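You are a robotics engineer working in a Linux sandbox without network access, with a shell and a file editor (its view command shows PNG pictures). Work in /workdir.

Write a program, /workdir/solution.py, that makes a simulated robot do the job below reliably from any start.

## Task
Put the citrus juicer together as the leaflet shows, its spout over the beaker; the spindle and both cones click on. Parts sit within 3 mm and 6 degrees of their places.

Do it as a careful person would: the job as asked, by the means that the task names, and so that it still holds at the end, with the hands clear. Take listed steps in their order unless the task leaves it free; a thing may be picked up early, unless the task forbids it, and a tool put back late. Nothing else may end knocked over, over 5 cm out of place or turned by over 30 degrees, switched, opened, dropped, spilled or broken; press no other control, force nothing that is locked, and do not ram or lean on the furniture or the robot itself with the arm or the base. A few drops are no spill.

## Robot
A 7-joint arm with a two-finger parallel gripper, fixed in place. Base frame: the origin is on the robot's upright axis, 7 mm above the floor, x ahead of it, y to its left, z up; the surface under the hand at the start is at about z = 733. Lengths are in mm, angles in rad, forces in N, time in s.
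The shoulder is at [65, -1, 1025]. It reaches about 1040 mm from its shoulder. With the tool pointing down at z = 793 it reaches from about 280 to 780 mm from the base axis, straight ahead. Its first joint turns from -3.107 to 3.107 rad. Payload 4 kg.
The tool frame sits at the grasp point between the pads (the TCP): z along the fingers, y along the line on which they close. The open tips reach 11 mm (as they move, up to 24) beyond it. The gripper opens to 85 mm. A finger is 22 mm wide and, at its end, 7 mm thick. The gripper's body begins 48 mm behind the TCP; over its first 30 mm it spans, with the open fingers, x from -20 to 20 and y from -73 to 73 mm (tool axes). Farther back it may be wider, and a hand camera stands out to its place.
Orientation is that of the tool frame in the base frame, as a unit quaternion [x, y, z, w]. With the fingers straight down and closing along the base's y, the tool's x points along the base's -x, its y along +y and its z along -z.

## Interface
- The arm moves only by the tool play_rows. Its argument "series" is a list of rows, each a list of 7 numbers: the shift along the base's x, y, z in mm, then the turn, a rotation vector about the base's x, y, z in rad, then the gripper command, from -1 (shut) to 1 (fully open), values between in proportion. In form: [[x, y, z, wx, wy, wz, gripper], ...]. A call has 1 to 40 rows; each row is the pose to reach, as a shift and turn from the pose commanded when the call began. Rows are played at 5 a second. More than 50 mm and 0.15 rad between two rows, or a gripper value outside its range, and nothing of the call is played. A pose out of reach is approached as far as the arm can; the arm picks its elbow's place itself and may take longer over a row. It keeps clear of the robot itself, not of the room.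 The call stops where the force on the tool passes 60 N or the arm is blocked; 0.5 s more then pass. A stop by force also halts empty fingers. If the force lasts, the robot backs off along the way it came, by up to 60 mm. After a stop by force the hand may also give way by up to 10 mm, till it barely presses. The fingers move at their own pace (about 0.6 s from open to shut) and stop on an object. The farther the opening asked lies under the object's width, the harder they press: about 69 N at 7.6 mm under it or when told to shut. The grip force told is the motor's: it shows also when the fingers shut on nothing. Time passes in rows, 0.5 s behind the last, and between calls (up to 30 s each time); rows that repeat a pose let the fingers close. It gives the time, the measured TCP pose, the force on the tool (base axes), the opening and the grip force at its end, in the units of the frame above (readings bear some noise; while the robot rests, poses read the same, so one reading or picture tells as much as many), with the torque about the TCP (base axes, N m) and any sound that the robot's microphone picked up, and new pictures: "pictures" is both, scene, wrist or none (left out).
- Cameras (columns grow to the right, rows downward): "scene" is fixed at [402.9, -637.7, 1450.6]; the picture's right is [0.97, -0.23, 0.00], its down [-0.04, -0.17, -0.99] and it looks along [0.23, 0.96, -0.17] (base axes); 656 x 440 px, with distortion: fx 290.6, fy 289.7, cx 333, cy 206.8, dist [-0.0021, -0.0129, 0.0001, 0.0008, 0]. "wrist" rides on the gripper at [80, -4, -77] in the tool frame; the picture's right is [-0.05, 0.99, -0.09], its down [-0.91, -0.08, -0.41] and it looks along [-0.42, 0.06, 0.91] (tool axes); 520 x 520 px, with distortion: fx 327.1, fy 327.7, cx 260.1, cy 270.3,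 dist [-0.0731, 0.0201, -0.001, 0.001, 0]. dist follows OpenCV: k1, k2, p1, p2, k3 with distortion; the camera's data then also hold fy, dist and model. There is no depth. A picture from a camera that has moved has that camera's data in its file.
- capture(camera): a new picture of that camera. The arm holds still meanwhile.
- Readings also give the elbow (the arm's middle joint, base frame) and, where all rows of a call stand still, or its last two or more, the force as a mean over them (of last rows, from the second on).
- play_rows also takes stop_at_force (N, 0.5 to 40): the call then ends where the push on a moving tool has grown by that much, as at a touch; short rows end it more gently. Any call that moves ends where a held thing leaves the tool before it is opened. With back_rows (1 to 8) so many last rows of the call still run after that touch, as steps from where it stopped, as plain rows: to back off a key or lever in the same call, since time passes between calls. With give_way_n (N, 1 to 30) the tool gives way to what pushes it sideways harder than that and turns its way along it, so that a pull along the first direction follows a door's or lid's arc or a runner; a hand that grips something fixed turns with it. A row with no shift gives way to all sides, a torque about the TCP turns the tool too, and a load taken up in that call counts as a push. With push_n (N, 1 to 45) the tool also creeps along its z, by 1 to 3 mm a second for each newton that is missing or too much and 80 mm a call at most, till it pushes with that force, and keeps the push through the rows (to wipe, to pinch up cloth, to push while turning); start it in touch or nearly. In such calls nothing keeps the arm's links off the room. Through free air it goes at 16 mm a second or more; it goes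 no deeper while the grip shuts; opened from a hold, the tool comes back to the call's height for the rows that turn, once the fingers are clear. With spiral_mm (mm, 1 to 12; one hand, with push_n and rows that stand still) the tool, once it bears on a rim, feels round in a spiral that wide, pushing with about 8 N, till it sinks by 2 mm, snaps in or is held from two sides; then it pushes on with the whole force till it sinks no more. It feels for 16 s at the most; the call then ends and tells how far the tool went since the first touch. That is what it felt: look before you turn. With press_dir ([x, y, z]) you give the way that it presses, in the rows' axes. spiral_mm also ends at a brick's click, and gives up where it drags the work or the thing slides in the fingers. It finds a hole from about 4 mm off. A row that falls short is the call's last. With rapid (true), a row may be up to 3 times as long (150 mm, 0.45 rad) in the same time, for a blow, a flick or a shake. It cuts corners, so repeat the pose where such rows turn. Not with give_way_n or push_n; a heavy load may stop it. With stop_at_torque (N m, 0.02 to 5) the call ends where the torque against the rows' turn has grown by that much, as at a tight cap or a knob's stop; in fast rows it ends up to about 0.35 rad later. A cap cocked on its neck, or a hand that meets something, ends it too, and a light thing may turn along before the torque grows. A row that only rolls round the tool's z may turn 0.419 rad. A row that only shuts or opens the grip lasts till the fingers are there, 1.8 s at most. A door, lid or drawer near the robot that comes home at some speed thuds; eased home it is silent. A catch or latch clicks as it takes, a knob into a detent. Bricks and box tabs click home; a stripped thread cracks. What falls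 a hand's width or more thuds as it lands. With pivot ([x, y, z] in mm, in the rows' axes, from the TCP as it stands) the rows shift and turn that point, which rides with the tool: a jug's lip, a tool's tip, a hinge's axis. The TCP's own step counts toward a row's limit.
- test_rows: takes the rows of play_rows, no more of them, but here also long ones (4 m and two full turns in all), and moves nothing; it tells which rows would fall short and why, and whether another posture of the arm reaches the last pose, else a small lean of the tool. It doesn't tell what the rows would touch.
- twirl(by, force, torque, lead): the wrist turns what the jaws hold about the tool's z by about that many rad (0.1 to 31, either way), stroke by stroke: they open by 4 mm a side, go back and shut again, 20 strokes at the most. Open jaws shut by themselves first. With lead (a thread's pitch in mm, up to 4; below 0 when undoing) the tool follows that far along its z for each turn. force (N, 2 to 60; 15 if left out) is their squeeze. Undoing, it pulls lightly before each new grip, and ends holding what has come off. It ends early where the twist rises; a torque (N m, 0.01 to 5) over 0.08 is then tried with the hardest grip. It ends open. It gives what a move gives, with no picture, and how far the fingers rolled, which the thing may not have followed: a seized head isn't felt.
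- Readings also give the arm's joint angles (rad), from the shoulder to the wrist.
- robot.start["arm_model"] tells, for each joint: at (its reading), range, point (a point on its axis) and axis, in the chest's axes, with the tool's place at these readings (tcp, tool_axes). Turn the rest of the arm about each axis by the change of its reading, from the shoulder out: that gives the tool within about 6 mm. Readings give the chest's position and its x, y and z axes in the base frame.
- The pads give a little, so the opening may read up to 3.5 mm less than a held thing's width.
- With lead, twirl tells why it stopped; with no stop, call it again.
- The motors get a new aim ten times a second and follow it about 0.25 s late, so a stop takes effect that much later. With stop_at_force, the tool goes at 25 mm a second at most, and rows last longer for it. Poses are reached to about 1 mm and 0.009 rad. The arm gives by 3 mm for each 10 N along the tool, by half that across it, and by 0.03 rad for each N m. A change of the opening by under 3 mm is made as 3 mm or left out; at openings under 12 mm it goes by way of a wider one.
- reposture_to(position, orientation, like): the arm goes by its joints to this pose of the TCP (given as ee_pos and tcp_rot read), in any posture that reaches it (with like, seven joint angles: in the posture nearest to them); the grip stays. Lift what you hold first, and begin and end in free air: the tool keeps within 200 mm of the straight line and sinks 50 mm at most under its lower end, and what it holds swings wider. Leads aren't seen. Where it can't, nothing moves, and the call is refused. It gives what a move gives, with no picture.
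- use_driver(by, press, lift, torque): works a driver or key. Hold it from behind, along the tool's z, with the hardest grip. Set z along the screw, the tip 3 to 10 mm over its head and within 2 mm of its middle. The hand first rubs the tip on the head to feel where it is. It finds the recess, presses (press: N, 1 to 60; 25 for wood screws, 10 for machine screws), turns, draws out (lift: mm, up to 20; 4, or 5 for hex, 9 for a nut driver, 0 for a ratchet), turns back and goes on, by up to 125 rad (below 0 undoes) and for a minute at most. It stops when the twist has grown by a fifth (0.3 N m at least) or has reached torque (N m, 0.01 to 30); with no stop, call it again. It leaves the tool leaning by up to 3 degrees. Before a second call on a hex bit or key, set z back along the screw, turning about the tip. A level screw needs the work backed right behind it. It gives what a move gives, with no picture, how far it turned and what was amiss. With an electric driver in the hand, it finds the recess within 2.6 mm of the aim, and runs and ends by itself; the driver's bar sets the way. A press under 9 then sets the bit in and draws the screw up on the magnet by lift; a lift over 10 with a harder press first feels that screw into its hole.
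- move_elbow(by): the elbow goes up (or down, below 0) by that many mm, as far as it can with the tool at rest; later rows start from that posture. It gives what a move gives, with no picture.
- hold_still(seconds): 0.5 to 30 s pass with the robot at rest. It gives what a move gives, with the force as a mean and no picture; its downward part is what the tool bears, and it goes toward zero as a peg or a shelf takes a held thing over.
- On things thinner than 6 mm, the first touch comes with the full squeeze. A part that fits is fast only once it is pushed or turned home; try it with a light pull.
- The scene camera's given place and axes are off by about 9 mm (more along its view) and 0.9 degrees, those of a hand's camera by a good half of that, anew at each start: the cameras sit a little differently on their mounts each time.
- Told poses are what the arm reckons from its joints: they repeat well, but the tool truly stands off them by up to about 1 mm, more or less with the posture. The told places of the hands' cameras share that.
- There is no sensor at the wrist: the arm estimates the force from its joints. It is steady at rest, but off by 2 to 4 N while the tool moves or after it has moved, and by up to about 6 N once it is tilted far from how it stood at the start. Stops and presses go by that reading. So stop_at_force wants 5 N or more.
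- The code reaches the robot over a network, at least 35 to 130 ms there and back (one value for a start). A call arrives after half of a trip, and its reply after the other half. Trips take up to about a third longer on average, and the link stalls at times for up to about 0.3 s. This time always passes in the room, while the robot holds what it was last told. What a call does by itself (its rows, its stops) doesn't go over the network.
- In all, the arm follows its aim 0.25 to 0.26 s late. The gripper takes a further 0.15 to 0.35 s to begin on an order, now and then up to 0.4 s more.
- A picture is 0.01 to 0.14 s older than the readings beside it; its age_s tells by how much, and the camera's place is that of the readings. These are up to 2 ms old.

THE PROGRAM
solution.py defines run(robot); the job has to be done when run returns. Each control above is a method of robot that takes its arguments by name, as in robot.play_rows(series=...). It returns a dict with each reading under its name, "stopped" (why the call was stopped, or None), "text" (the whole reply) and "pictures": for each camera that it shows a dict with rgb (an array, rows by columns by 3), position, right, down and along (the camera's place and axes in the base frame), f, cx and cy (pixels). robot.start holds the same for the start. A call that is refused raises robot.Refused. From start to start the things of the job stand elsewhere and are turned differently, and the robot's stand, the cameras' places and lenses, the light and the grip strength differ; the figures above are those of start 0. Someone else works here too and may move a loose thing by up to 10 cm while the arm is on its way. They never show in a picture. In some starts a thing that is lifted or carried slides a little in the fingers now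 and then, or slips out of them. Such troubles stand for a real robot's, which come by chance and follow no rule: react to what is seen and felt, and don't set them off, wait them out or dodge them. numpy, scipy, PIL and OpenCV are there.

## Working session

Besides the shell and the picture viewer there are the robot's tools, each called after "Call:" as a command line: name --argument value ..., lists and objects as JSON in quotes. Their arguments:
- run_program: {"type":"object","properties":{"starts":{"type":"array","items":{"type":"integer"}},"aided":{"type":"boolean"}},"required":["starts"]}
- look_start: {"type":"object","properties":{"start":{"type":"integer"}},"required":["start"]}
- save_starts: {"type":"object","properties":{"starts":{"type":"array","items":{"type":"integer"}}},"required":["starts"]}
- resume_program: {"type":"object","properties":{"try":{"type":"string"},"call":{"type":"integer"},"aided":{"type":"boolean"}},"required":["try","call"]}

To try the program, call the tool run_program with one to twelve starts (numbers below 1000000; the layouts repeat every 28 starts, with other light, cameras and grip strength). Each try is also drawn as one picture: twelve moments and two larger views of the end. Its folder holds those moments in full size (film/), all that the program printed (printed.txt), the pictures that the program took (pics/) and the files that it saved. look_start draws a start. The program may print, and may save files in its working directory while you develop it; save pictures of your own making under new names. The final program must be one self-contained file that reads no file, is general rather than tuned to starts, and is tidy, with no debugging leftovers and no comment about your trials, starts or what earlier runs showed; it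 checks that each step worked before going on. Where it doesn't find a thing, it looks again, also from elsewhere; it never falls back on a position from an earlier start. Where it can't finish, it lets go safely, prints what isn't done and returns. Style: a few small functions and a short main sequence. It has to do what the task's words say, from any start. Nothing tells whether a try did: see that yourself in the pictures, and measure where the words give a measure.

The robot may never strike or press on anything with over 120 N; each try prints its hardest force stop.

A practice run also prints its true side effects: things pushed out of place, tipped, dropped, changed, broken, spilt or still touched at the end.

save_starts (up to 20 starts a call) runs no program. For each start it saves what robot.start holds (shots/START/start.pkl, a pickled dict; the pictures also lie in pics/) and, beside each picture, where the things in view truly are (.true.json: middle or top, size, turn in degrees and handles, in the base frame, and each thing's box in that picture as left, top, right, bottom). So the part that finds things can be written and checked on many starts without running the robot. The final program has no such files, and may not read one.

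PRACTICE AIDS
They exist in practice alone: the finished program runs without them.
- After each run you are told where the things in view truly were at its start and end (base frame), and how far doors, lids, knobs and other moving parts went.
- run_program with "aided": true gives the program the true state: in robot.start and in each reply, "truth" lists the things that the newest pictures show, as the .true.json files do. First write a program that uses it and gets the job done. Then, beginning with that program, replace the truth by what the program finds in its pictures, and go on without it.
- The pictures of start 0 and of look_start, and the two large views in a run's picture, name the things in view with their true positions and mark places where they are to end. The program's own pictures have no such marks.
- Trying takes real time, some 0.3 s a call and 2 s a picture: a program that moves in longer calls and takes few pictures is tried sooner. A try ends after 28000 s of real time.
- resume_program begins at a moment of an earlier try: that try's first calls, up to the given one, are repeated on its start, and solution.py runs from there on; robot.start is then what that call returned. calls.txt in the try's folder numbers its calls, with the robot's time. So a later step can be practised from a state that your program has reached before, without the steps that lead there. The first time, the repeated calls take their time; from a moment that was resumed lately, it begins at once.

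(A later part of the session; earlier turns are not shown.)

```bash
cd /workdir && cat src/d_vision.py src/e_arm.py
```

```text
# ---------------------------------------------------------------- seeing

@dataclass
class Calibration:
    """What has to be measured before parts can be told by their size."""
    mount: np.ndarray       # true pose of the hand camera in the frame of its told pose
    scale: float = 1.0      # size of the parts against the nominal size
    table: float = 740.0    # height of the table top


def told_pose(picture):
    pose = np.eye(4)
    pose[:3] = np.transpose([picture[key] for key in ("right", "down", "along", "position")])
    return pose


class View:
    """One picture of the hand camera, less what the given convex bodies cover."""

    def __init__(self, picture, calibration, bodies):
        self.lens, self.calibration, self.told = picture, calibration, told_pose(picture)
        self.image = cv2.GaussianBlur(picture["rgb"].astype(np.float32), (0, 0), 0.7)
        self.free = np.pad(np.ones(np.subtract(self.image.shape[:2], 8), np.uint8), 4)
        for body in bodies:
            self.hide(body)
        slope = (cv2.Sobel(self.image, -1, 1, 0) + 1j * cv2.Sobel(self.image, -1, 0, 1)) / 8
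        power, doubled = (abs(slope) ** 2).sum(2), (slope ** 2).sum(2)
        self.grain = max(np.sqrt(np.median(power)), 0.7)
        real, imaginary, power = (cv2.GaussianBlur(layer, (0, 0), 0.8) for layer in (doubled.real, doubled.imag, power))
        self.edge_field = (real + 1j * imaginary) / (power + (2.5 * self.grain) ** 2)
        red, green, blue = np.log(self.image + 8).transpose(2, 0, 1)
        light = np.log(self.image.max(2) + 8)
        light -= np.median(light[self.free > 0])
        self.colours = {"blue": ramp(np.minimum(blue, green + 0.1) - red, 0.02, 0.22),
                        "green": ramp(green - blue, 0.2, 0.45) * ramp(green - red, -0.1, 0.05),
                        "orange": ramp(red - blue, 0.4, 0.75) * ramp(red - green, 0.05, 0.25),
                        "wood": ramp(red - blue, 0.15, 0.35) * ramp(light, 0, 0.3),
                        "pale": ramp(abs(red - blue), 0.55, 0.3) * ramp(light, -0.8, -0.1),
                        "black": ramp(light, -0.1, -0.5)}

    def camera(self):
        return self.told @ self.calibration.mount

    def project(self, points):
        camera, lens = self.camera(), self.lens
        local = (points - camera[:3, 3]) @ camera[:3, :3]
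        depth = np.maximum(local[..., 2], 1)
        x, y = local[..., 0] / depth, local[..., 1] / depth
        k1, k2, p1, p2, _ = lens["dist"]
        r2 = np.minimum(x * x + y * y, 2.5)
        radial = 1 + k1 * r2 + k2 * r2 * r2 + 2 * np.clip(p1 * y + p2 * x, -0.01, 0.01)
        return np.stack([lens["f"] * (x * radial + p2 * r2) + lens["cx"],
                         lens["fy"] * (y * radial + p1 * r2) + lens["cy"]], -1)

    def pixels(self, pose, points, shifts=0):
        """Where points of a shape at that pose show in the picture."""
        return self.project(apply(pose, points * self.calibration.scale) + shifts)

    def index(self, pixels):
        height, width = self.free.shape
        return (np.clip(pixels[..., 1] + 0.5, 0, height - 1).astype(int),
                np.clip(pixels[..., 0] + 0.5, 0, width - 1).astype(int))

    def share_of(self, shape, pose):
        return self.free[self.index(self.pixels(pose, shape.hull))].mean()

    def hide(self, body):
        outline = cv2.convexHull(np.int32(self.project(body)))
        cv2.fillConvexPoly(self.free, outline, 0)
        cv2.polylines(self.free, [outline], True, 0, 7)

    def outline(self, shape, pose):
        """The edge points of a shape that are in sight: in its frame, as pixels, and their normals."""
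        strokes = shape.edges(apply(np.linalg.inv(pose), self.camera()[:3, 3]) / self.calibration.scale)
        pixels, ends = self.pixels(pose, strokes)
        normals = (ends - pixels)[:, ::-1] * (1, -1)
        return strokes[0], pixels, normals / (np.linalg.norm(normals, axis=1)[:, None] + 1e-9)

    def agreement(self, shape, pose, shifts):
        """For the edges and for each solid's colour, at each shift of the pose: the points that match and that show."""
        points, _, normals = self.outline(shape, pose)
        some = slice(0, None, len(points) // 70 + 1)
        where = self.index(self.pixels(pose, points[some], shifts[:, None]))
        votes = [((self.edge_field[where] * (normals[some] @ (1, -1j)) ** 2).real, self.free[where])]
        for solid in shape.screens:
            where = self.index(self.pixels(pose, solid.core, shifts[:, None]))
            votes.append((self.colours[solid.colour][where], self.free[where] * 4))
        return [((match * shown).sum(1), shown.sum(1)) for match, shown in votes]

    def pairs(self, shapes, pose, reach):
        """Outline points, each with the picture's edge about within reach pixels, a normal and a weight."""
        points, pixels, normals = map(np.vstack, zip(*(self.outline(shape, pose) for shape in shapes if shape)))
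        offsets = np.arange(-2 * reach - 1, 2 * reach + 1.1, 0.5)
        lines = np.float32(pixels[:, None] + offsets[:, None] * normals[:, None])
        colours = cv2.remap(self.image, lines, None, cv2.INTER_CUBIC)
        slope = np.linalg.norm(colours[:, 2:] - colours[:, :-2], axis=2)
        before, here, after = slope[:, :-2], slope[:, 1:-1], slope[:, 2:]
        peaks = (here >= before) & (here > after) & (here > 2.5 * self.grain)
        merit = peaks * np.sqrt(here) * np.exp(-0.5 * (offsets[2:-2] / reach) ** 2)
        best = np.arange(len(points)), merit.argmax(1)
        bend = np.minimum(before[best] - 2 * here[best] + after[best], -1e-6)
        found = pixels + normals * (offsets[2:-2][best[1]] + (before[best] - after[best]) / bend / 4)[:, None]
        weights = here[best] / np.hypot(here[best], 6 * self.grain)
        keep = peaks.any(1) & (self.free[self.index(pixels)] > 0)
        return points[keep], found[keep], normals[keep], weights[keep]

    def misfit(self, pose, pairs):
        """Distances in pixels between outline points and their edges, with outliers toned down."""
        points, found, normals, weights = pairs
        gaps = ((self.pixels(pose, points) - found) * normals).sum(1)
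        return weights * np.sign(gaps) * np.sqrt(np.log1p((gaps / 0.5) ** 2))


def search(shape, views, poses, shifts=np.zeros((1, 3))):
    """Each pose at its best shift, with a score of up to 1; the best comes first."""
    found = [(0.0, poses[0])]
    for pose in poses:
        results = [view.agreement(shape, pose, shifts) for view in views
                   if view.free[view.index(view.pixels(pose, shape.hull[::23], shifts[::47, None]))].any()]
        if results:
            edges, *colours = (matched / (shown + 15) for matched, shown in np.sum(results, axis=0))
            scores = edges * np.prod(colours, axis=0) ** (1 / len(colours))
            found.append((scores.max(), pose_of(shifts[scores.argmax()]) @ pose))
    return sorted(found, key=lambda entry: -entry[0])


def refine(shapes, views, pose, slack, frame=None):
    """Fits a pose to the edges; slack is about how far it may shift along and turn about frame's axes."""
    frame = pose_of(pose[:3, 3]) if frame is None else frame
    start, steps = np.linalg.inv(frame) @ pose, np.zeros(6)

    def moved(steps):
        return frame @ pose_of(*(steps * slack).reshape(2, 3)) @ start

    def misfit(steps):
        return np.concatenate([4 * steps] + [view.misfit(moved(steps), pair) for view, pair in zip(views, pairs)])

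    for reach in (3, 2, 1.5, 1):
        pairs = [view.pairs(shapes, moved(steps), reach) for view in views]
        steps = least_squares(misfit, steps, max_nfev=15).x
    return moved(steps)


def best_heading(pointer, views, pose):
    """Turns a pose about its own axis till its pointer matches."""
    poses = [pose @ pose_of(turn=UP * angle) for angle in all_round(240)]
    return search(pointer, views, poses)[0][1]


def calibrate(views, base):
    """Fits the camera's mount, the table's height and the parts' size to views of the base; gives its pose."""
    calibration, pairs = views[0].calibration, []
    for view in views:
        sight = view.camera()[:3, 3] - apply(base, 100 * UP)
        shifts = np.vstack([grid(24, 1.5) + sight * share for share in np.linspace(-0.16, 0.16, 17)])
        alone = search(BASE.shape, [view], [base], shifts)[0][1]
        alone = refine([BASE.shape], [view], alone, (10, 10, 20, 0.02, 0.02, 0))
        pairs.append(view.pairs([BASE.shape], alone, 1.5))

    def adopt(values):
        calibration.mount = pose_of(3 * values[:3], 0.006 * values[3:6])
        calibration.table, calibration.scale = values[8:10]
        return pose_of(values[6:9], UP * values[10])

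    def misfit(values):
        pose = adopt(values)
        return np.concatenate([values[:6]] + [view.misfit(pose, pair) for view, pair in zip(views, pairs)])

    def settle(values, shapes):
        for reach in (2, 1.5, 1):
            pairs[:] = [view.pairs(shapes, adopt(values), reach) for view in views]
            values = least_squares(misfit, values, x_scale="jac", max_nfev=30).x
        return values

    values = least_squares(misfit, np.r_[np.zeros(6), base[:3, 3], 1, 0], x_scale="jac", max_nfev=60).x
    values = settle(values, [BASE.shape])
    values[10] = heading_of(best_heading(BASE.pointer, views, adopt(values))[:, 0])
    return adopt(settle(values, [BASE.shape, BASE.pointer]))


# ---------------------------------------------------------------- the arm

SHOULDER = np.array([62.0, 0, 1025])
FULL_SPAN = 722         # from the shoulder to the wrist
FULL_TWIST = 2.75       # of the last joint


def fingertip(opening):
    """How far the fingers reach beyond the TCP."""
    return np.sqrt(57 ** 2 - (opening / 2 - 5) ** 2) - 32.5


def hand_bodies(opening):
    """The fingers, their links, the gripper's body and the cameras, as point sets in the tool frame."""
    half, tip = opening / 2, fingertip(opening)
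    finger = [((-11, half, tip), (11, half + 7, tip - 12)), ((-11, half, tip - 12), (11, half + 14, tip - 40)),
              ((-19, half, tip - 40), (19, half + 30, tip - 60)), ((-20, 0, -48), (20, 45 + half / 2, -90))]
    boxes = [np.multiply(box, (1, side, 1)) for box in finger for side in (1, -1)]
    boxes += [((-38, -38, -70), (38, 38, -160)), ((62, -16, -80), (96, 16, -115)),
              ((-67, -21, -85), (-35, 21, -125)), ((30, -46, -135), (68, 46, -165))]
    return [np.stack(np.meshgrid(*np.linspace(*box, 3).T), -1).reshape(-1, 3) for box in boxes]


def bearing(position):
    return heading_of(position - SHOULDER)


def distance_out(position):
    return np.linalg.norm((position - SHOULDER)[..., :2], axis=-1)


def wrist_span(tool):
    return np.linalg.norm(apply(tool, -310 * UP) - SHOULDER)


def pointing_down(position, heading, lean=0.0):
    """A tool pose with the camera's side toward heading, and the fingers leaning that way."""
    return pose_of(position, UP * heading) @ pose_of(turn=-lean * Y) @ pose_of(turn=np.pi * X)


def within_reach(tool, about=None):
    """Leans the tool outward as far as the arm needs."""
    for _ in range(60):
        if wrist_span(tool) <= FULL_SPAN:
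            break
        tool = turned(tool, 0.02 * level(bearing(tool[:3, 3]) - np.pi / 2), about)
    return tool


def to_polar(tool, twist=0.0):
    """Distance, bearing, height, twist of the last joint (the one near that given) and lean of a tool pose."""
    lean, toward = swing(-UP, tool[:3, 2]), bearing(tool[:3, 3])
    twist += wrap(heading_of(turned(tool, -lean)[:, 0]) - toward - twist)
    return np.array([distance_out(tool[:3, 3]), toward, tool[2, 3], twist, *lean])


def from_polar(distance, toward, height, twist, *lean):
    position = SHOULDER * (1, 1, 0) + distance * level(toward) + height * UP
    return turned(pointing_down(position, toward + twist), lean)


def eased_path(start, end):
    """Poses between two polar poses, round the shoulder, in steps that the arm can take."""
    for count in range(1, 400, 2):
        shares = 0.5 - 0.5 * np.cos(np.linspace(0, np.pi, count + 1))
        path = [within_reach(from_polar(*(start + share * (end - start)))) for share in shares]
        if all(np.linalg.norm((b - a)[:3, 3]) < 40 and np.linalg.norm(turn_between(a, b)) < 0.14
               for a, b in zip(path, path[1:])):
            break
    return path[1:]


class Arm:
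    def __init__(self, robot):
        self.robot, self.reply, self.opening, self.clicked = robot, robot.start, 85, False
        self.camera = np.linalg.inv(self.tool) @ told_pose(robot.start["pictures"]["wrist"])

    @property
    def tool(self):
        return pose_of(self.reply["ee_pos"], Rotation.from_quat(self.reply["tcp_rot"]).as_rotvec())

    @property
    def width(self):
        return self.reply["gripper_width"]

    def play(self, path, **options):
        """Goes through the poses; tells whether a touch ended it."""
        start = self.tool
        for first in range(0, len(path), 40):
            piece = path[first:first + 40]
            rows = [np.r_[(pose - start)[:3, 3], turn_between(start, pose), self.opening / 42.5 - 1].tolist()
                    for pose in piece]
            self.reply, start = self.robot.play_rows(series=rows, **options), piece[-1]
            self.clicked |= any(line.startswith("heard") and ("snap" in line or "click" in line)
                                for line in self.reply["text"].splitlines())
            if "as much as was asked" in self.reply["text"]:
                return True
            if self.reply["stopped"] or "out of reach" in self.reply["text"]:
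                raise Trouble(self.reply["stopped"] or "a pose is out of reach")
        return False

    def go(self, *poses, **options):
        """Moves through free air by way of the poses and comes to rest."""
        stops = [to_polar(self.tool, self.reply["joint angles"][6])] + [to_polar(pose) for pose in poses]
        path = [pose for start, end in zip(stops, stops[1:]) for pose in eased_path(start, end)]
        self.play(path + path[-1:] * 2, **options)

    def feel_down(self, depth, force=8, step=2.0):
        """Goes straight down till a touch; gives the depth that is left."""
        start = self.tool
        depths = np.linspace(0, depth, int(abs(depth) / step) + 2)[1:]
        self.play([pose_of(-UP * down) @ start for down in depths], stop_at_force=force)
        return depth - (start - self.tool)[2, 3]

    def viewpoint(self, target, twist, lean, distance=0.0):
        """The tool pose from which the camera has the target before it at that distance."""
        sight = apply(self.camera, distance * np.array([0, -0.2, 1]))
        return within_reach(pointing_down(target, bearing(target) + twist, lean) @ pose_of(-sight), target)

    def set_fingers(self, opening):
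        self.opening = float(np.clip(opening, 0, 85))
        self.play([self.tool] * 4)
```

```bash
cd /workdir && cat src/f_scene.py src/g_job.py
```

```text
# ---------------------------------------------------------------- keeping track of the parts

FOUND = 0.3     # least score of a match


class Scene:
    """Where the parts are: loose, in the hand or fitted."""

    def __init__(self, arm):
        self.arm, self.calibration = arm, Calibration(np.eye(4))
        self.poses, self.fitted = {}, [BASE]
        self.held, self.in_hand = None, None

    @property
    def scale(self):
        return self.calibration.scale

    @property
    def table(self):
        return self.calibration.table

    @property
    def loose(self):
        return [part for part in LEAFLET_ORDER if part not in self.fitted and part is not self.held]

    @property
    def anchor(self):
        """The uppermost wide part of the juicer."""
        return [part for part in self.fitted if part.shape.radius > 50][-1]

    def body(self, part, pose=None):
        hull = np.vstack([shape.hull for shape in (part.shape, part.pointer) if shape])
        return apply(self.poses[part] if pose is None else pose, hull * self.scale)

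    def seat(self, part):
        seat = self.poses[BASE] @ pose_of(np.multiply(part.seat, self.scale))
        if part.guide is not BASE:
            seat[:2, 3] = self.poses[part.guide][:2, 3]
        return seat

    def obstacles(self, parts):
        """Upright cylinders round the parts' solids, as rows of x, y, radius and top."""
        rows = []
        for part in parts:
            for solid in part.shape.solids + (part.pointer.solids if part.pointer else ()):
                points = apply(self.poses[part], solid.hull * self.scale)
                middle, radius = cv2.minEnclosingCircle(np.float32(points[:, :2]))
                rows.append((*middle, radius, (self.body(part) if part is COVER else points)[:, 2].max()))
        return np.array(rows)

    def way_to(self, tool):
        """Up, across above all the parts, and down."""
        hang = 40
        if self.held:
            hang = max(pose[2, 3] - self.body(self.held, pose @ self.in_hand)[:, 2].min()
                       for pose in (tool, self.arm.tool))
        height = max((self.body(part)[:, 2].max() for part in self.poses), default=self.table + 200) + hang + 25
        return raised_to(self.arm.tool, height), raised_to(tool, height), tool

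    def look(self, *way):
        self.arm.go(*way, pictures="wrist")
        fingers = [apply(self.arm.tool, body) for body in hand_bodies(self.arm.width)[:8]]
        view = View(self.arm.reply["pictures"]["wrist"], self.calibration, fingers)
        if self.held:
            self.see_held(view)
        return view

    def look_down(self, position, height=320, lean=0.35):
        eye = position * (1, 1, 0) + UP * (self.table + height)
        return self.look(*self.way_to(self.arm.viewpoint(eye, 0, lean)))

    def sweep(self, bearings, distance):
        if abs(bearings[-1] - bearing(self.arm.tool[:3, 3])) < abs(bearings[0] - bearing(self.arm.tool[:3, 3])):
            bearings = bearings[::-1]
        return [self.look_down(SHOULDER + distance * level(toward), 470, 0.55) for toward in bearings]

    def tiles(self, middle, radius):
        return [pose_of((middle + shift) * (1, 1, 0) + UP * self.table) for shift in grid(radius, 80)
                if np.linalg.norm(shift) <= radius + 40 and 190 < distance_out(middle + shift) < 980]

    def survey(self):
        """Finds the base, calibrates on it, and finds the other parts round it."""
        for distance in (490, 620, 400):
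            views = self.sweep(np.linspace(-1.6, 1.6, 8), distance)
            shifts = np.vstack([grid(40, 3) + UP * rise for rise in (-24, 0, 24)])
            score, base = max((search(BASE.shape, [view], self.tiles(view.told[:3, 3], 320), shifts)[0]
                               for view in views), key=lambda entry: entry[0])
            if score > 0.2:
                break
        else:
            raise Trouble("the juicer base is nowhere to be seen")
        base[2, 3] = self.table
        for stance in ((2.5, 0.1, 200), (1.3, 0.45, 280), (0, -0.1, 220), (0, 0.7, 240), (-1.3, 0, 200), (-2.5, 0.3, 280)):
            views.append(self.look(self.arm.viewpoint(apply(base, 100 * UP), *stance)))
        self.poses[BASE] = calibrate([view for view in views if view.share_of(BASE.shape, base) > 0.8], base)
        self.identify(views, {part: self.tiles(base[:3, 3], 560) for part in self.loose})

    def candidates(self, part, views, tiles):
        shape, rest = (SPINDLE_IN_BLOCK, pose_of(4 * UP)) if part is SPINDLE else (part.shape, np.eye(4))
        return [(score, part, shape, pose)
                for score, pose in search(shape, views, [tile @ rest for tile in tiles], grid(40, 2))]

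    def identify(self, views, places):
        """Gives each part the best match among its places that no other part has taken; tells which it found."""
        candidates = [entry for part, tiles in places.items() for entry in self.candidates(part, views, tiles)]
        known = [part for part in self.poses if part not in places]
        for score, part, shape, pose in sorted(candidates, key=lambda entry: -entry[0]):
            if score < FOUND or part in known:
                continue
            taken = self.obstacles(known)
            if all(np.linalg.norm(taken[:, :2] - pose[:2, 3], axis=1) > np.maximum(taken[:, 2], shape.radius)):
                self.poses[part] = self.settled(part, shape, views, pose)
                known.append(part)
        return [part for part in places if part in known]

    def settled(self, part, shape, views, pose):
        pose = refine([shape], views, pose, (5, 5, 0, 0, 0, 0))
        if part.pointer:
            pose = refine([shape, part.pointer], views, best_heading(part.pointer, views, pose), (5, 5, 0, 0, 0, 0.1))
        return pose

    def views_of(self, part):
        """From above; from three sides where a spout or tray may hide behind the part."""
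        position = self.poses[part][:3, 3]
        offsets = 55 * level(bearing(position) + all_round(3)) if part in (BASE, BOWL) else [0]
        return [self.look_down(position + offset, 320 + position[2] - self.table) for offset in offsets]

    def locate(self, part):
        """Looks at a loose part and its neighbours anew, and all over the table if it has gone."""
        for distance in (480, 650, 380, None):
            if part in self.poses:
                views = self.views_of(part)
                shown = [other for other in self.loose if other in self.poses and
                         (other is part or max(view.share_of(other.shape, self.poses[other]) for view in views) > 0.8)]
                if part in self.identify(views, {other: self.tiles(self.poses[other][:3, 3], 160) for other in shown}):
                    return
                del self.poses[part]
            if distance:
                base = self.poses[BASE][:3, 3]
                views = self.sweep(np.clip(bearing(base) + np.linspace(-0.8, 0.8, 5), -1.7, 1.7), distance)
                self.identify(views, {other: self.tiles(base, 640) for other in self.loose})
        raise Trouble(f"the {part.name} is nowhere to be seen")

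    def track(self, part, shape, view):
        """The level shift of a part from where it was last seen, if it is still about there."""
        score, pose = search(shape, [view], [self.poses[part]], grid(5, 1))[0]
        if score < 0.2:
            raise Trouble(f"the {part.name} is not where it was")
        return refine([shape], [view], pose, (5, 5, 0, 0, 0, 0)) @ np.linalg.inv(self.poses[part])

    def track_juicer(self, view, guide):
        self.move_juicer(self.track(self.anchor, self.anchor.shape, view))
        if guide is not self.anchor:
            self.poses[guide] = refine([guide.seated or guide.shape], [view], self.poses[guide], (1, 1, 0, 0, 0, 0))

    def move_juicer(self, motion):
        for part in self.fitted:
            self.poses[part] = motion @ self.poses[part]

    def see_held(self, view):
        """Measures how the held part sits in the fingers, and leaves it out of the view."""
        part, tool = self.held, self.arm.tool
        pads = tool @ pose_of(UP * (fingertip(self.arm.width) - 10))
        pads = turned(pads, swing(pads[:3, 2], -UP))
        droops = np.linspace(-0.35, 0.35, 29) if part.offset else [0]
        poses = [turned(tool @ self.in_hand, pads[:3, 0] * droop, pads[:3, 3]) for droop in droops]
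        score, pose = search(part.shape, [view], poses, UP * np.arange(-12, 4, 0.5)[:, None])[0]
        self.held_score = score
        pose = refine([part.shape], [view], pose, (1, 1, 2, 0.03, 0.03, 0), pads)
        self.in_hand = np.linalg.inv(tool) @ pose
        view.hide(apply(pose, part.shape.hull * self.scale))


# ---------------------------------------------------------------- choosing a grip

UNFIT = 100     # cost of a pose that the arm can't take


def opening_for(scene, part):
    return part.width * scene.scale + 14


def awkwardness(tool):
    """The cost of a tool pose for the arm."""
    span, (distance, _, _, twist, *_) = wrist_span(tool), to_polar(tool)
    return (UNFIT * (span > FULL_SPAN or abs(twist) > FULL_TWIST) + 0.3 * abs(twist)
            + (max(0, span - 690) ** 2 + max(0, 300 - span) ** 2 + max(0, 270 - distance) ** 2) / 200)


def crowding(scene, tool, hand, obstacles, position):
    """The cost of coming near the obstacles, or the leaflet, which leans back from beyond the parts."""
    points = apply(tool, hand)
    aside = np.linalg.norm(points[:, None, :2] - obstacles[:, :2], axis=2) - obstacles[:, 2]
    gap = np.maximum(aside, points[:, 2:] - obstacles[:, 3]).min()
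    beyond = distance_out(points) - max(distance_out(position) + 45, 600) - 0.5 * (points[:, 2] - scene.table)
    return (max(0, 20 - gap) ** 2 + max(0, beyond.max()) ** 2) / 40 + 10 * max(0, 4 - gap)


def hover_pose(scene, part, tool):
    """From here the camera sees the seat past the held part."""
    back = (40 + 0.6 * part.shape.radius) * np.cross(UP, tool[:3, 1])
    rise = scene.body(scene.fitted[-1])[:, 2].max() - scene.seat(part)[2, 3]
    return pose_of(UP * max(rise, 40) - back) @ tool


def best_placing(scene, part, in_hand):
    """The cheapest tool pose that seats a part which is held like this, and its cost."""
    seat, hand = scene.seat(part), np.vstack(hand_bodies(opening_for(scene, part)))
    obstacles = scene.obstacles([other for other in scene.poses if other is not part])
    obstacles = obstacles[np.linalg.norm(obstacles[:, :2] - seat[:2, 3], axis=1) > 60]
    options = []
    for spin in [0.0] if part is BOWL else all_round(36):
        tool = seat @ pose_of(turn=UP * spin) @ np.linalg.inv(in_hand)
        cost = (awkwardness(pose_of(UP * (part.sink + 30)) @ tool) + 0.05 * awkwardness(hover_pose(scene, part, tool))
                + crowding(scene, tool, hand, obstacles, seat[:3, 3]))
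        options.append((cost, tool))
    return min(options, key=lambda option: option[0])


def grip_on(scene, part, spin, lean, side):
    """The tool pose of a grip, in the part's frame."""
    height = part.grip * scene.scale + 11 * abs(np.sin(lean)) + 6 * np.cos(lean)
    pads = pointing_down(UP * height, spin, lean)
    return pads @ pose_of((0, side * part.offset * scene.scale, 6 - fingertip(part.width * scene.scale)))


def best_grip(scene, part):
    """The grip that suits both the part's place and its seat, and its cost."""
    pose, hand = scene.poses[part], np.vstack(hand_bodies(opening_for(scene, part)))
    obstacles = scene.obstacles([other for other in scene.poses if other is not part])
    spins = [spin for spin in all_round(36) if part is not PADDLE or abs(np.sin(spin)) < 0.55]
    options = []
    for lean in np.arange(-0.3, 0.81, 0.1):
        for side in (1, -1) if part.offset else (0,):
            picks = []
            for spin in spins:
                grip = grip_on(scene, part, spin, lean, side)
                cost = max(awkwardness(pose @ grip), awkwardness(pose_of(UP * 45) @ pose @ grip))
                picks.append((cost + crowding(scene, pose @ grip, hand, obstacles, pose[:3, 3]), grip))
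            for cost, grip in picks if part is BOWL else [min(picks, key=lambda pick: pick[0])]:
                cost += best_placing(scene, part, np.linalg.inv(grip))[0]
                options.append((cost + max(6 * lean, -12 * lean), grip))
    return min(options, key=lambda option: option[0])


# ---------------------------------------------------------------- the job

def pick_up(scene, part, grip):
    arm = scene.arm
    arm.opening = min(opening_for(scene, part), 85)
    above = pose_of(UP * ((part.shape.height - part.grip) * scene.scale + 15))
    view = scene.look(*scene.way_to(above @ scene.poses[part] @ grip))
    pose = scene.track(part, SPINDLE_IN_BLOCK if part is SPINDLE else part.shape, view) @ scene.poses[part]
    scene.poses[part] = pose
    arm.go(above @ pose @ grip)
    if arm.feel_down(above[2, 3], force=10, step=4) > 4:
        raise Trouble(f"the hand met something above the {part.name}")
    arm.set_fingers(part.width * scene.scale - part.squeeze)
    if abs(arm.width - part.width * scene.scale + 1) > 3.5:
        raise Trouble(f"the fingers missed the {part.name}")
    scene.held, scene.in_hand = part, np.linalg.inv(arm.tool) @ scene.poses.pop(part)


def line_up(scene, part):
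    """Carries the part to the juicer and looks at both; gives the tool pose that seats it."""
    tool = best_placing(scene, part, scene.in_hand)[1]
    spin = heading_of((np.linalg.inv(scene.seat(part)) @ tool @ scene.in_hand)[:, 0])
    scene.track_juicer(scene.look(*scene.way_to(hover_pose(scene, part, tool))[:2]), part.guide)
    return scene.seat(part) @ pose_of(turn=UP * spin) @ np.linalg.inv(scene.in_hand)


def lower_into_seat(scene, part, tool):
    """Lowers the part by touch; where it lands on a rim, tries again a little to the side."""
    arm, above = scene.arm, pose_of(UP * (part.sink * scene.scale + 9))
    arm.go(*scene.way_to(tool)[:2])
    arm.feel_down(arm.tool[2, 3] - (above @ tool)[2, 3], step=4)
    nudges = [0 * X] + [tool[:3, :3] @ level(angle) * (1, 1, 0) * size for size in (1.1, 2.2)
                        for angle in all_round(6)[[0, 3, 1, 4, 2, 5]]]
    for nudge in nudges:
        aim = raised_to(pose_of(nudge) @ tool, arm.tool[2, 3] + 3 * nudge.any())
        arm.go(aim)
        arm.go(aim)
        left, progress = arm.feel_down(arm.tool[2, 3] - tool[2, 3] + 8, step=1.5), np.inf
        while left > 9.5 and progress > 1:
            progress = left - arm.feel_down(left, force=10, step=1.5)
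            left -= progress
        if left - 8 < min(4.5, 0.55 * part.sink):
            return
    raise Trouble(f"the {part.name} does not go in")


def let_go(scene):
    part, arm = scene.held, scene.arm
    scene.poses[part], scene.held = arm.tool @ scene.in_hand, None
    arm.set_fingers(opening_for(scene, part))
    arm.go(scene.way_to(arm.tool)[0])


def check_seated(scene, part, tool):
    view, shape = scene.look(*scene.way_to(hover_pose(scene, part, tool))[:2]), part.seated or part.shape
    seat = scene.seat(part) @ pose_of(turn=UP * heading_of((np.linalg.inv(scene.seat(part)) @ scene.poses[part])[:, 0]))
    score, pose = search(shape, [view], [seat], np.vstack([grid(4, 1) + UP * rise for rise in range(-2, 30, 2)]))[0]
    pose = refine([shape], [view], pose, (2, 2, 3, 0.03, 0.03, 0))
    scene.checked = score, pose, seat
    seat[:2, 3] = refine([shape], [view], seat, (2, 2, 0, 0, 0, 0))[:2, 3]
    scene.poses[part] = seat


def click_home(scene, part):
    """Presses on the part's top with the shut fingers, harder step by step, till it clicks."""
    arm, top = scene.arm, apply(scene.poses[part], UP * part.shape.height * scene.scale)
    arm.set_fingers(0)
    tool = within_reach(pointing_down(top + 12 * UP, bearing(top)) @ pose_of(-UP * fingertip(0)), top + 12 * UP)
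    arm.go(*scene.way_to(tool))
    arm.feel_down(24)
    pressed = 0
    while not arm.clicked and arm.reply["ft_force"][2] < 49 and pressed < 36:
        arm.play([pose_of(-3 * UP) @ arm.tool])
        pressed += 3
    arm.go(pose_of(UP * (pressed + 20)) @ arm.tool)
    if not arm.clicked:
        raise Trouble(f"the {part.name} does not click on")


def fit(scene, part):
    scene.arm.opening = 85
    scene.locate(part)
    pick_up(scene, part, best_grip(scene, part)[1])
    tool = line_up(scene, part)
    scene.arm.clicked = False
    lower_into_seat(scene, part, tool)
    let_go(scene)
    check_seated(scene, part, tool)
    if part.clicks and not scene.arm.clicked:
        click_home(scene, part)
    scene.fitted.append(part)


def run(robot):
    scene = Scene(Arm(robot))
    scene.survey()
    for part in LEAFLET_ORDER:
        for _ in range(3):
            try:
                fit(scene, part)
                break
            except Trouble as trouble:
                print("TROUBLE", part.name, trouble)
                if "nowhere" in str(trouble) or "go in" in str(trouble):
                    return
                if scene.held:
                    let_go(scene)
                else:
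                    scene.arm.set_fingers(opening_for(scene, part))
    scene.arm.go(pose_of(UP * 60) @ scene.arm.tool)
```

```bash
cd /workdir/dev && cat build.sh wrap.py an.py cal.py
```

```text
#!/bin/bash
cd /workdir; cat src/*.py > solution.py; [ "$1" = final ] || cat dev/wrap.py $2 >> solution.py; python -m py_compile solution.py; rm -rf __pycache__; wc -l solution.py


# ---- development wrapper
import pickle, inspect, traceback, time
NAMES={'juicer base':BASE,'drip dish':DISH,'juice beaker':BEAKER,'seal ring':RING,'drive spindle':SPINDLE,'spouted juice bowl':BOWL,'pulp strainer':STRAINER,'pulp paddle':PADDLE,'small lime cone':LIME_CONE,'large orange cone':ORANGE_CONE,'dust cover':COVER}
_scene=[]
_init=Scene.__init__
def _i(self,*a): _init(self,*a); _scene.append(self)
Scene.__init__=_i
class Spy:
    def __init__(s,r): s.r,s.start,s.Refused,s.log=r,r.start,r.Refused,[dict(r.start,where=['start'],part='')]
    def state(s):
        if _scene:
            c=_scene[0];s.log[-1]['state']=dict(poses={p.name:q.copy() for p,q in c.poses.items()},held=c.held and c.held.name,in_hand=c.in_hand,cal=(c.calibration.mount,c.scale,c.table),fitted=[p.name for p in c.fitted],checked=c.__dict__.pop('checked',None),held_score=c.__dict__.pop('held_score',None))
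    def __getattr__(s,name):
        def f(**kw):
            s.state();r=getattr(s.r,name)(**kw);fr=inspect.currentframe().f_back;w=[];part=''
            while fr and fr.f_code.co_name!='run':
                w.append(fr.f_code.co_name);part=getattr(fr.f_locals.get('part'),'name',part);fr=fr.f_back
            s.log.append(dict(r,where=w,part=part,kw=kw,call=name));return r
        return f
_run=run
def run(robot):
    s=Spy(robot);t=time.time()
    try: _run(s)
    except Exception: print(traceback.format_exc()[-900:])
    s.state();pickle.dump(s.log,open('log.pkl','wb'));print('calls',len(s.log),'real',round(time.time()-t),'cpu',round(time.process_time()))
from cal import *
import re
BY={p.name:p for p in NAMES.values()};TN={p.name:n for n,p in NAMES.items()}
STD=('time_s','ee_pos','tcp_rot','ft_force','ft_torque','gripper_width','gripper_force','joint angles','elbow','chest position','chest axes',"joints allow a turn about the tool's z of",'mean force')
def load(s): return pickle.load(open(sorted(glob.glob(f'/workdir/runs/*{"" if "_" in str(s) else "_start"}{s}/log.pkl'))[-1],'rb'))
HH={'dust cover':86}
def err(r,name,pose,S):
    t=[t for t in r.get('truth',[]) if t['name']==TN[name]]
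    if not t: return None
    t=t[0];p=BY[name];c=apply(pose,S*np.array([37.5 if p is BASE else 15 if p is BOWL else 0,0,HH.get(name,p.shape.height)/2]))
    y=tool_of(r)[:3,1];e=c-t['centre'];x=np.cross(UP,y)
    return np.array([e@x,e@y,e[2],np.degrees(tilt_of(pose)),t['tilt'],np.degrees(wrap(heading_of(pose[:,0])-np.radians(t['yaw']-90))) if p in(BASE,BOWL) else 0])
def f(a,d=1): return '-' if a is None else '['+' '.join(f'{v:.{d}f}' for v in a)+']'
def show(s,pat):
    L=load(s)
    for i,r in enumerate(L):
        w=[x for x in r['where'] if x not in('play','go','fit','<listcomp>','<genexpr>')];tag=f"{i} {r['part'][-8:]} {'/'.join(w[::-1])}"
        if not re.search(pat,tag): continue
        st=r.get('state');o=[tag,f(r['ee_pos']),f(r['ft_force'],0),f"w{r['gripper_width']}/{r['gripper_force']:.0f}"]
        if r['pictures'] and st and i:
            S=st['cal'][1]
            if st['held']: o+=['held',f(err(r,st['held'],tool_of(r)@st['in_hand'],S)),f"{st['held_score'] or 0:.2f}",'guide',f(err(r,BY[st['held']].guide.name,st['poses'][BY[st['held']].guide.name],S))]
            elif st['checked']: c=st['checked'];o+=[f'chk {c[0]:.2f}',f((c[1]-c[2])[:3,3]),f(err(r,r['part'],c[1],S))]
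            elif r['part'] in st['poses']: o+=['err',f(err(r,r['part'],st['poses'][r['part']],S))]
        o+=[re.sub('the force on the tool changed.*','touch',l)[:200] for l in r['text'].split('\n') if l.split(':')[0] not in STD and i]
        print(*o)
def pics(s,pat,sz=320):
    out=[]
    for i,r in enumerate(load(s)):
        w=[x for x in r['where'] if x not in('play','go','fit','look')];tag=f"{i} {r['part'][-8:]} {'/'.join(w[::-1])}"
        if not r['pictures'] or not re.search(pat,tag): continue
        st=r['state'];v=mk(r,Calibration(*st['cal']));p=BY.get(r['part']);P=tool_of(r)@st['in_hand'] if st['held'] else st['checked'][1] if st['checked'] else st['poses'].get(r['part'])
        im=draw(v,[p.shape,p.pointer],P,sz,2,40) if P is not None and sz>0 else cv2.resize(v.lens['rgb'],(abs(sz),abs(sz)),interpolation=cv2.INTER_AREA)
        out.append(cv2.putText(im,f'{s} '+tag,(3,14),0,.45,(255,255,0),1))
    return out
if __name__=='__main__':
    if len(sys.argv)>3: sheet([im for s in sys.argv[1].split(',') for im in pics(s,sys.argv[2],int(sys.argv[4]))],int(sys.argv[3]))
    else:
        for s in sys.argv[1].split(','): print('#',s);show(s,sys.argv[2])
import sys,pickle,time,glob
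exec(''.join(open(f).read() for f in sorted(glob.glob('/workdir/src/*.py'))))
NAMES={'juicer base':BASE,'drip dish':DISH,'juice beaker':BEAKER,'seal ring':RING,'drive spindle':SPINDLE,'spouted juice bowl':BOWL,'pulp strainer':STRAINER,'pulp paddle':PADDLE,'small lime cone':LIME_CONE,'large orange cone':ORANGE_CONE,'dust cover':COVER}
def tool_of(r): return pose_of(r['ee_pos'],Rotation.from_quat(r['tcp_rot']).as_rotvec())
def mk(r,C): return View(r['pictures']['wrist'],C,[apply(tool_of(r),b) for b in hand_bodies(r['gripper_width'])[:8]])
def true_pose(t,S):
    a=np.radians(t['yaw']-90*('paddle' not in t['name']));c=np.array([*t['centre'][:2],t['foot_top_z'][0]])
    return pose_of(c-level(a)*S*(37.5 if 'base' in t['name'] else 15 if 'bowl' in t['name'] else 0),UP*a)
def data(s):
    L=pickle.load(open(f'../runs/009_start{s}/log.pkl','rb'));T={}
    for r in L: T.update({t['name']:t for t in r['truth']})
    S=(T['juicer base']['size'][1]+T['pulp strainer']['size'][0]+T['spouted juice bowl']['size'][1]+T['dust cover']['size'][0]+T['juicer base']['size'][0]+T['pulp paddle']['size'][0])/(195+132+158+128+120+100)
    return L,T,S
def draw(v,shs,pose,sz=380,skip=1,pad=10):
    a=np.vstack([v.outline(sh,pose)[1] for sh in shs if sh]);b=np.clip(a,0,520);m=(b.min(0)+b.max(0))/2;k=sz/2/(np.ptp(b,axis=0).max()/2+pad)
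    rgb=v.lens['rgb'].copy();rgb[v.free==0,2]=np.minimum(rgb[v.free==0,2],225)+30
    im=cv2.warpAffine(rgb,np.array([[k,0,sz/2-k*m[0]],[0,k,sz/2-k*m[1]]]),(sz,sz),flags=cv2.INTER_CUBIC);im=((im/255)**.65*255).astype(np.uint8)
    for p in (a[::skip]-m)*k+sz/2: cv2.circle(im,tuple(np.round(p).astype(int)),1,(255,0,0),-1)
    return im
def sheet(out,n,f='m.png'):
    out=list(out)
    while len(out)%n: out.append(out[0]*0)
    cv2.imwrite('/workdir/dev/'+f,np.vstack([np.hstack(out[i:i+n]) for i in range(0,len(out),n)])[:,:,::-1])
```

```bash
cd /workdir/dev && python an.py 136,114 'eal ring' | cut -c1-220 | head -70; python an.py 136,114 'eal ring' 4 -300
```

```text
# 136
44 eal ring locate/views_of/look_down/look [248.8 388.7 955.6] [-0 -2 -0] w85.1/0 err [-0.3 0.1 -0.8 0.0 0.0 0.0]
45 eal ring pick_up/look [272.3 425.3 780.7] [-0 -1 2] w49.1/0 err [-0.5 -0.1 -0.8 0.0 0.0 0.0]
46 eal ring pick_up [271.6 426.1 779.5] [-1 -0 -0] w49.1/0
47 eal ring pick_up/feel_down [271.8 426.4 756.9] [-0 1 0] w49.1/0
48 eal ring pick_up/set_fingers [271.2 426.2 757.5] [-1 1 -0] w28.8/1
50 eal ring locate/views_of/look_down/look [248.3 388.0 956.3] [0 0 -1] w85.1/0 err [0.0 0.1 -0.8 0.0 0.0 0.0]
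51 eal ring pick_up/look [271.7 425.4 779.6] [0 0 1] w49.1/0 err [-0.1 0.1 -0.8 0.0 0.0 0.0]
52 eal ring pick_up [270.7 425.9 780.0] [-1 1 -0] w49.1/0
53 eal ring pick_up/feel_down [271.0 426.6 757.7] [-0 -1 1] w49.1/0
54 eal ring pick_up/set_fingers [270.8 426.7 758.2] [-2 -0 -1] w29.5/2
56 eal ring locate/views_of/look_down/look [247.9 388.2 955.7] [1 0 1] w85.1/0 err [-0.6 0.8 -0.8 0.0 0.0 0.0]
57 eal ring pick_up/look [270.8 425.5 780.1] [0 1 1] w49.1/0 err [-0.7 0.7 -0.8 0.0 0.0 0.0]
58 eal ring pick_up [270.2 426.8 780.4] [1 -1 -1] w49.1/0
59 eal ring pick_up/feel_down [270.2 426.5 757.1] [-1 1 1] w49.1/0
60 eal ring pick_up/set_fingers [270.6 426.3 757.6] [-0 -0 1] w28.8/1
# 114
44 eal ring locate/views_of/look_down/look [505.4 404.4 962.5] [-2 -2 -1] w85.2/0 err [0.2 0.7 -0.8 0.0 0.0 0.0]
45 eal ring pick_up/look [543.8 438.9 787.5] [-2 -2 -0] w48.4/0 err [-0.4 0.4 -0.8 0.0 0.0 0.0]
46 eal ring pick_up [544.5 438.3 788.2] [-1 -0 1] w48.4/0
47 eal ring pick_up/feel_down [544.7 438.6 766.1] [-2 -2 0] w48.4/0
48 eal ring pick_up/set_fingers [544.7 438.6 766.0] [-2 -2 0] w30.0/1
49 eal ring line_up/look [378.3 393.4 900.2] [-0 -2 -0] w29.2/0 held [-134.8 -95.4 132.7 0.4 180.0 0.0] 0.00 guide [-0.3 -0.5 -1.0 0.0 0.0 0.2] heard: thud
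50 eal ring lower_into_seat [412.6 430.0 900.9] [0 -2 -1] w29.2/0
51 eal ring lower_into_seat/feel_down [412.8 429.9 884.7] [-2 -2 -1] w29.2/0
52 eal ring lower_into_seat [412.9 431.0 884.8] [-2 -1 -2] w29.2/0
53 eal ring lower_into_seat [413.0 430.9 884.8] [-2 -1 0] w29.2/0
54 eal ring lower_into_seat/feel_down [413.2 430.2 857.0] [-1 1 -0] w29.2/0 stopped in row 23: touch
55 eal ring let_go/set_fingers [413.3 430.1 857.1] [-1 0 0] w48.4/0
56 eal ring let_go [413.5 430.5 914.1] [-2 -2 -3] w48.4/0
57 eal ring check_seated/look [377.7 393.9 914.7] [-1 -1 -1] w48.4/0 chk 0.00 [-0.2 -0.3 -1.3] [-85.2 -96.5 90.0 0.2 180.0 0.0]
```

View /workdir/dev/m.png

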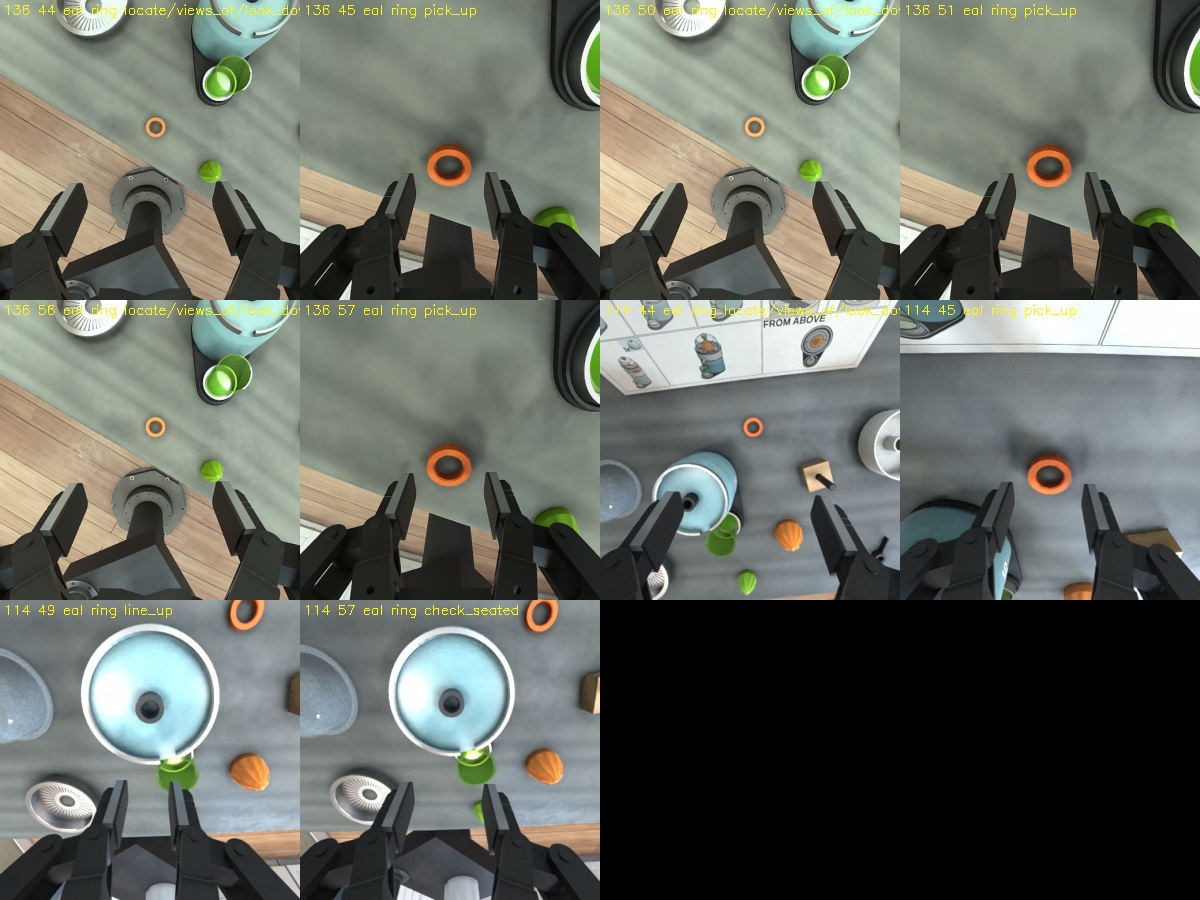

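```bash
cd /workdir && sed -n 45,52p runs/011_start136/calls.txt | cut -c1-150; cat > solution.py <<'E'
import numpy as np, cv2
def run(robot):
    out=[]
    for w in (49,33,30,27,24,21,17,13):
        r=robot.play_rows(series=[[0,0,0,0,0,0,w/42.5-1]]*4,pictures='wrist')
        t=[t for t in r['truth'] if 'ring' in t['name']]
        print(w,r['gripper_width'],r['gripper_force'],[(x['centre'],x['size'],x['tilt']) for x in t])
        out.append(cv2.resize(r['pictures']['wrist']['rgb'][260:420,180:340],(300,300),interpolation=cv2.INTER_CUBIC))
    cv2.imwrite('sq.png',np.vstack([np.hstack(out[:4]),np.hstack(out[4:])])[:,:,::-1])
E
```

```text
45 183.8 s play_rows
46 185.1 s play_rows
47 186.9 s play_rows
48 189.4 s play_rows
49 191.2 s play_rows
50 194.8 s play_rows
51 199.6 s play_rows
52 200.8 s play_rows
```

Call:
resume_program --try "011_start136" --call 47 --aided true

```text
start 136: the program ran to its end; ended at 202 s after 8 calls; force stops 0; side effects: juicer seal is still touched; picture: runs/012_start136/film.png
truly, at the start (base frame, mm): juicer base middle [433.0, 493.0, 789.0], turned -34.0 degrees; drip dish middle [657.0, 474.0, 741.0], turned -115.0 degrees; juice beaker middle [431.0, 260.0, 765.0], turned 3.0 degrees; seal ring middle [272.0, 426.0, 738.0], turned 90.0 degrees; spouted juice bowl middle [687.0, 246.0, 761.0], turned -56.0 degrees; pulp strainer middle [271.0, 667.0, 746.0], turned 162.0 degrees; pulp paddle middle [519.0, 105.0, 740.0], turned -14.0 degrees; dust cover middle [422.0, 749.0, 775.0], turned 125.0 degrees; drive spindle middle [544.0, 284.0, 777.0], turned -14.0 degrees; small lime cone middle [327.0, 307.0, 754.0], turned -53.0 degrees; large orange cone middle [630.0, 383.0, 760.0], turned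 -36.0 degrees
truly, at the end (base frame, mm): juicer base middle [433.0, 493.0, 789.0], turned -34.0 degrees; drip dish middle [401.0, 445.0, 748.0], turned -109.0 degrees; juice beaker middle [401.0, 444.0, 776.0], turned 19.0 degrees; seal ring middle [271.0, 426.0, 738.0], turned 95.0 degrees; spouted juice bowl middle [687.0, 246.0, 761.0], turned -56.0 degrees; pulp strainer middle [271.0, 667.0, 746.0], turned 162.0 degrees; pulp paddle middle [519.0, 105.0, 740.0], turned -14.0 degrees; dust cover middle [422.0, 749.0, 775.0], turned 125.0 degrees; drive spindle middle [544.0, 284.0, 777.0], turned -14.0 degrees; small lime cone middle [327.0, 307.0, 754.0], turned -53.0 degrees; large orange cone middle [630.0, 383.0, 760.0], turned -36.0 degrees; spindle block middle [544.0, 284.0, 747.0], turned -84.0 degrees; pizza box inner wall middle [145.0, 840.0, 735.0], turned to 0.0 degrees (shut 90.0, open 0.0)
truly, parts that move: pizza box inner wall turns from 90 (shut) to 0 (open) degrees: 0 at the start, 0 to 0 on the way, 0 at the end
49 49.1 0.0 [([272.0, 426.0, 738.0], [35.0, 33.0, 10.0], 0)]
33 33.7 0.5 [([272.0, 426.0, 738.0], [35.0, 33.0, 10.0], 0)]
30 29.2 1.5 [([272.0, 426.0, 738.0], [35.0, 33.0, 10.0], 0)]
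27 26.5 1.2 [([272.0, 426.0, 738.0], [35.0, 33.0, 10.0], 0)]
24 23.2 1.5 [([272.0, 426.0, 738.0], [35.0, 33.0, 10.0], 0)]
21 21.2 2.2 [([272.0, 426.0, 738.0], [35.0, 33.0, 10.0], 0)]
17 16.0 22.6 [([271.0, 426.0, 738.0], [35.0, 33.0, 10.0], 0)]
13 16.4 13.1 [([271.0, 426.0, 738.0], [35.0, 33.0, 10.0], 0)]
```

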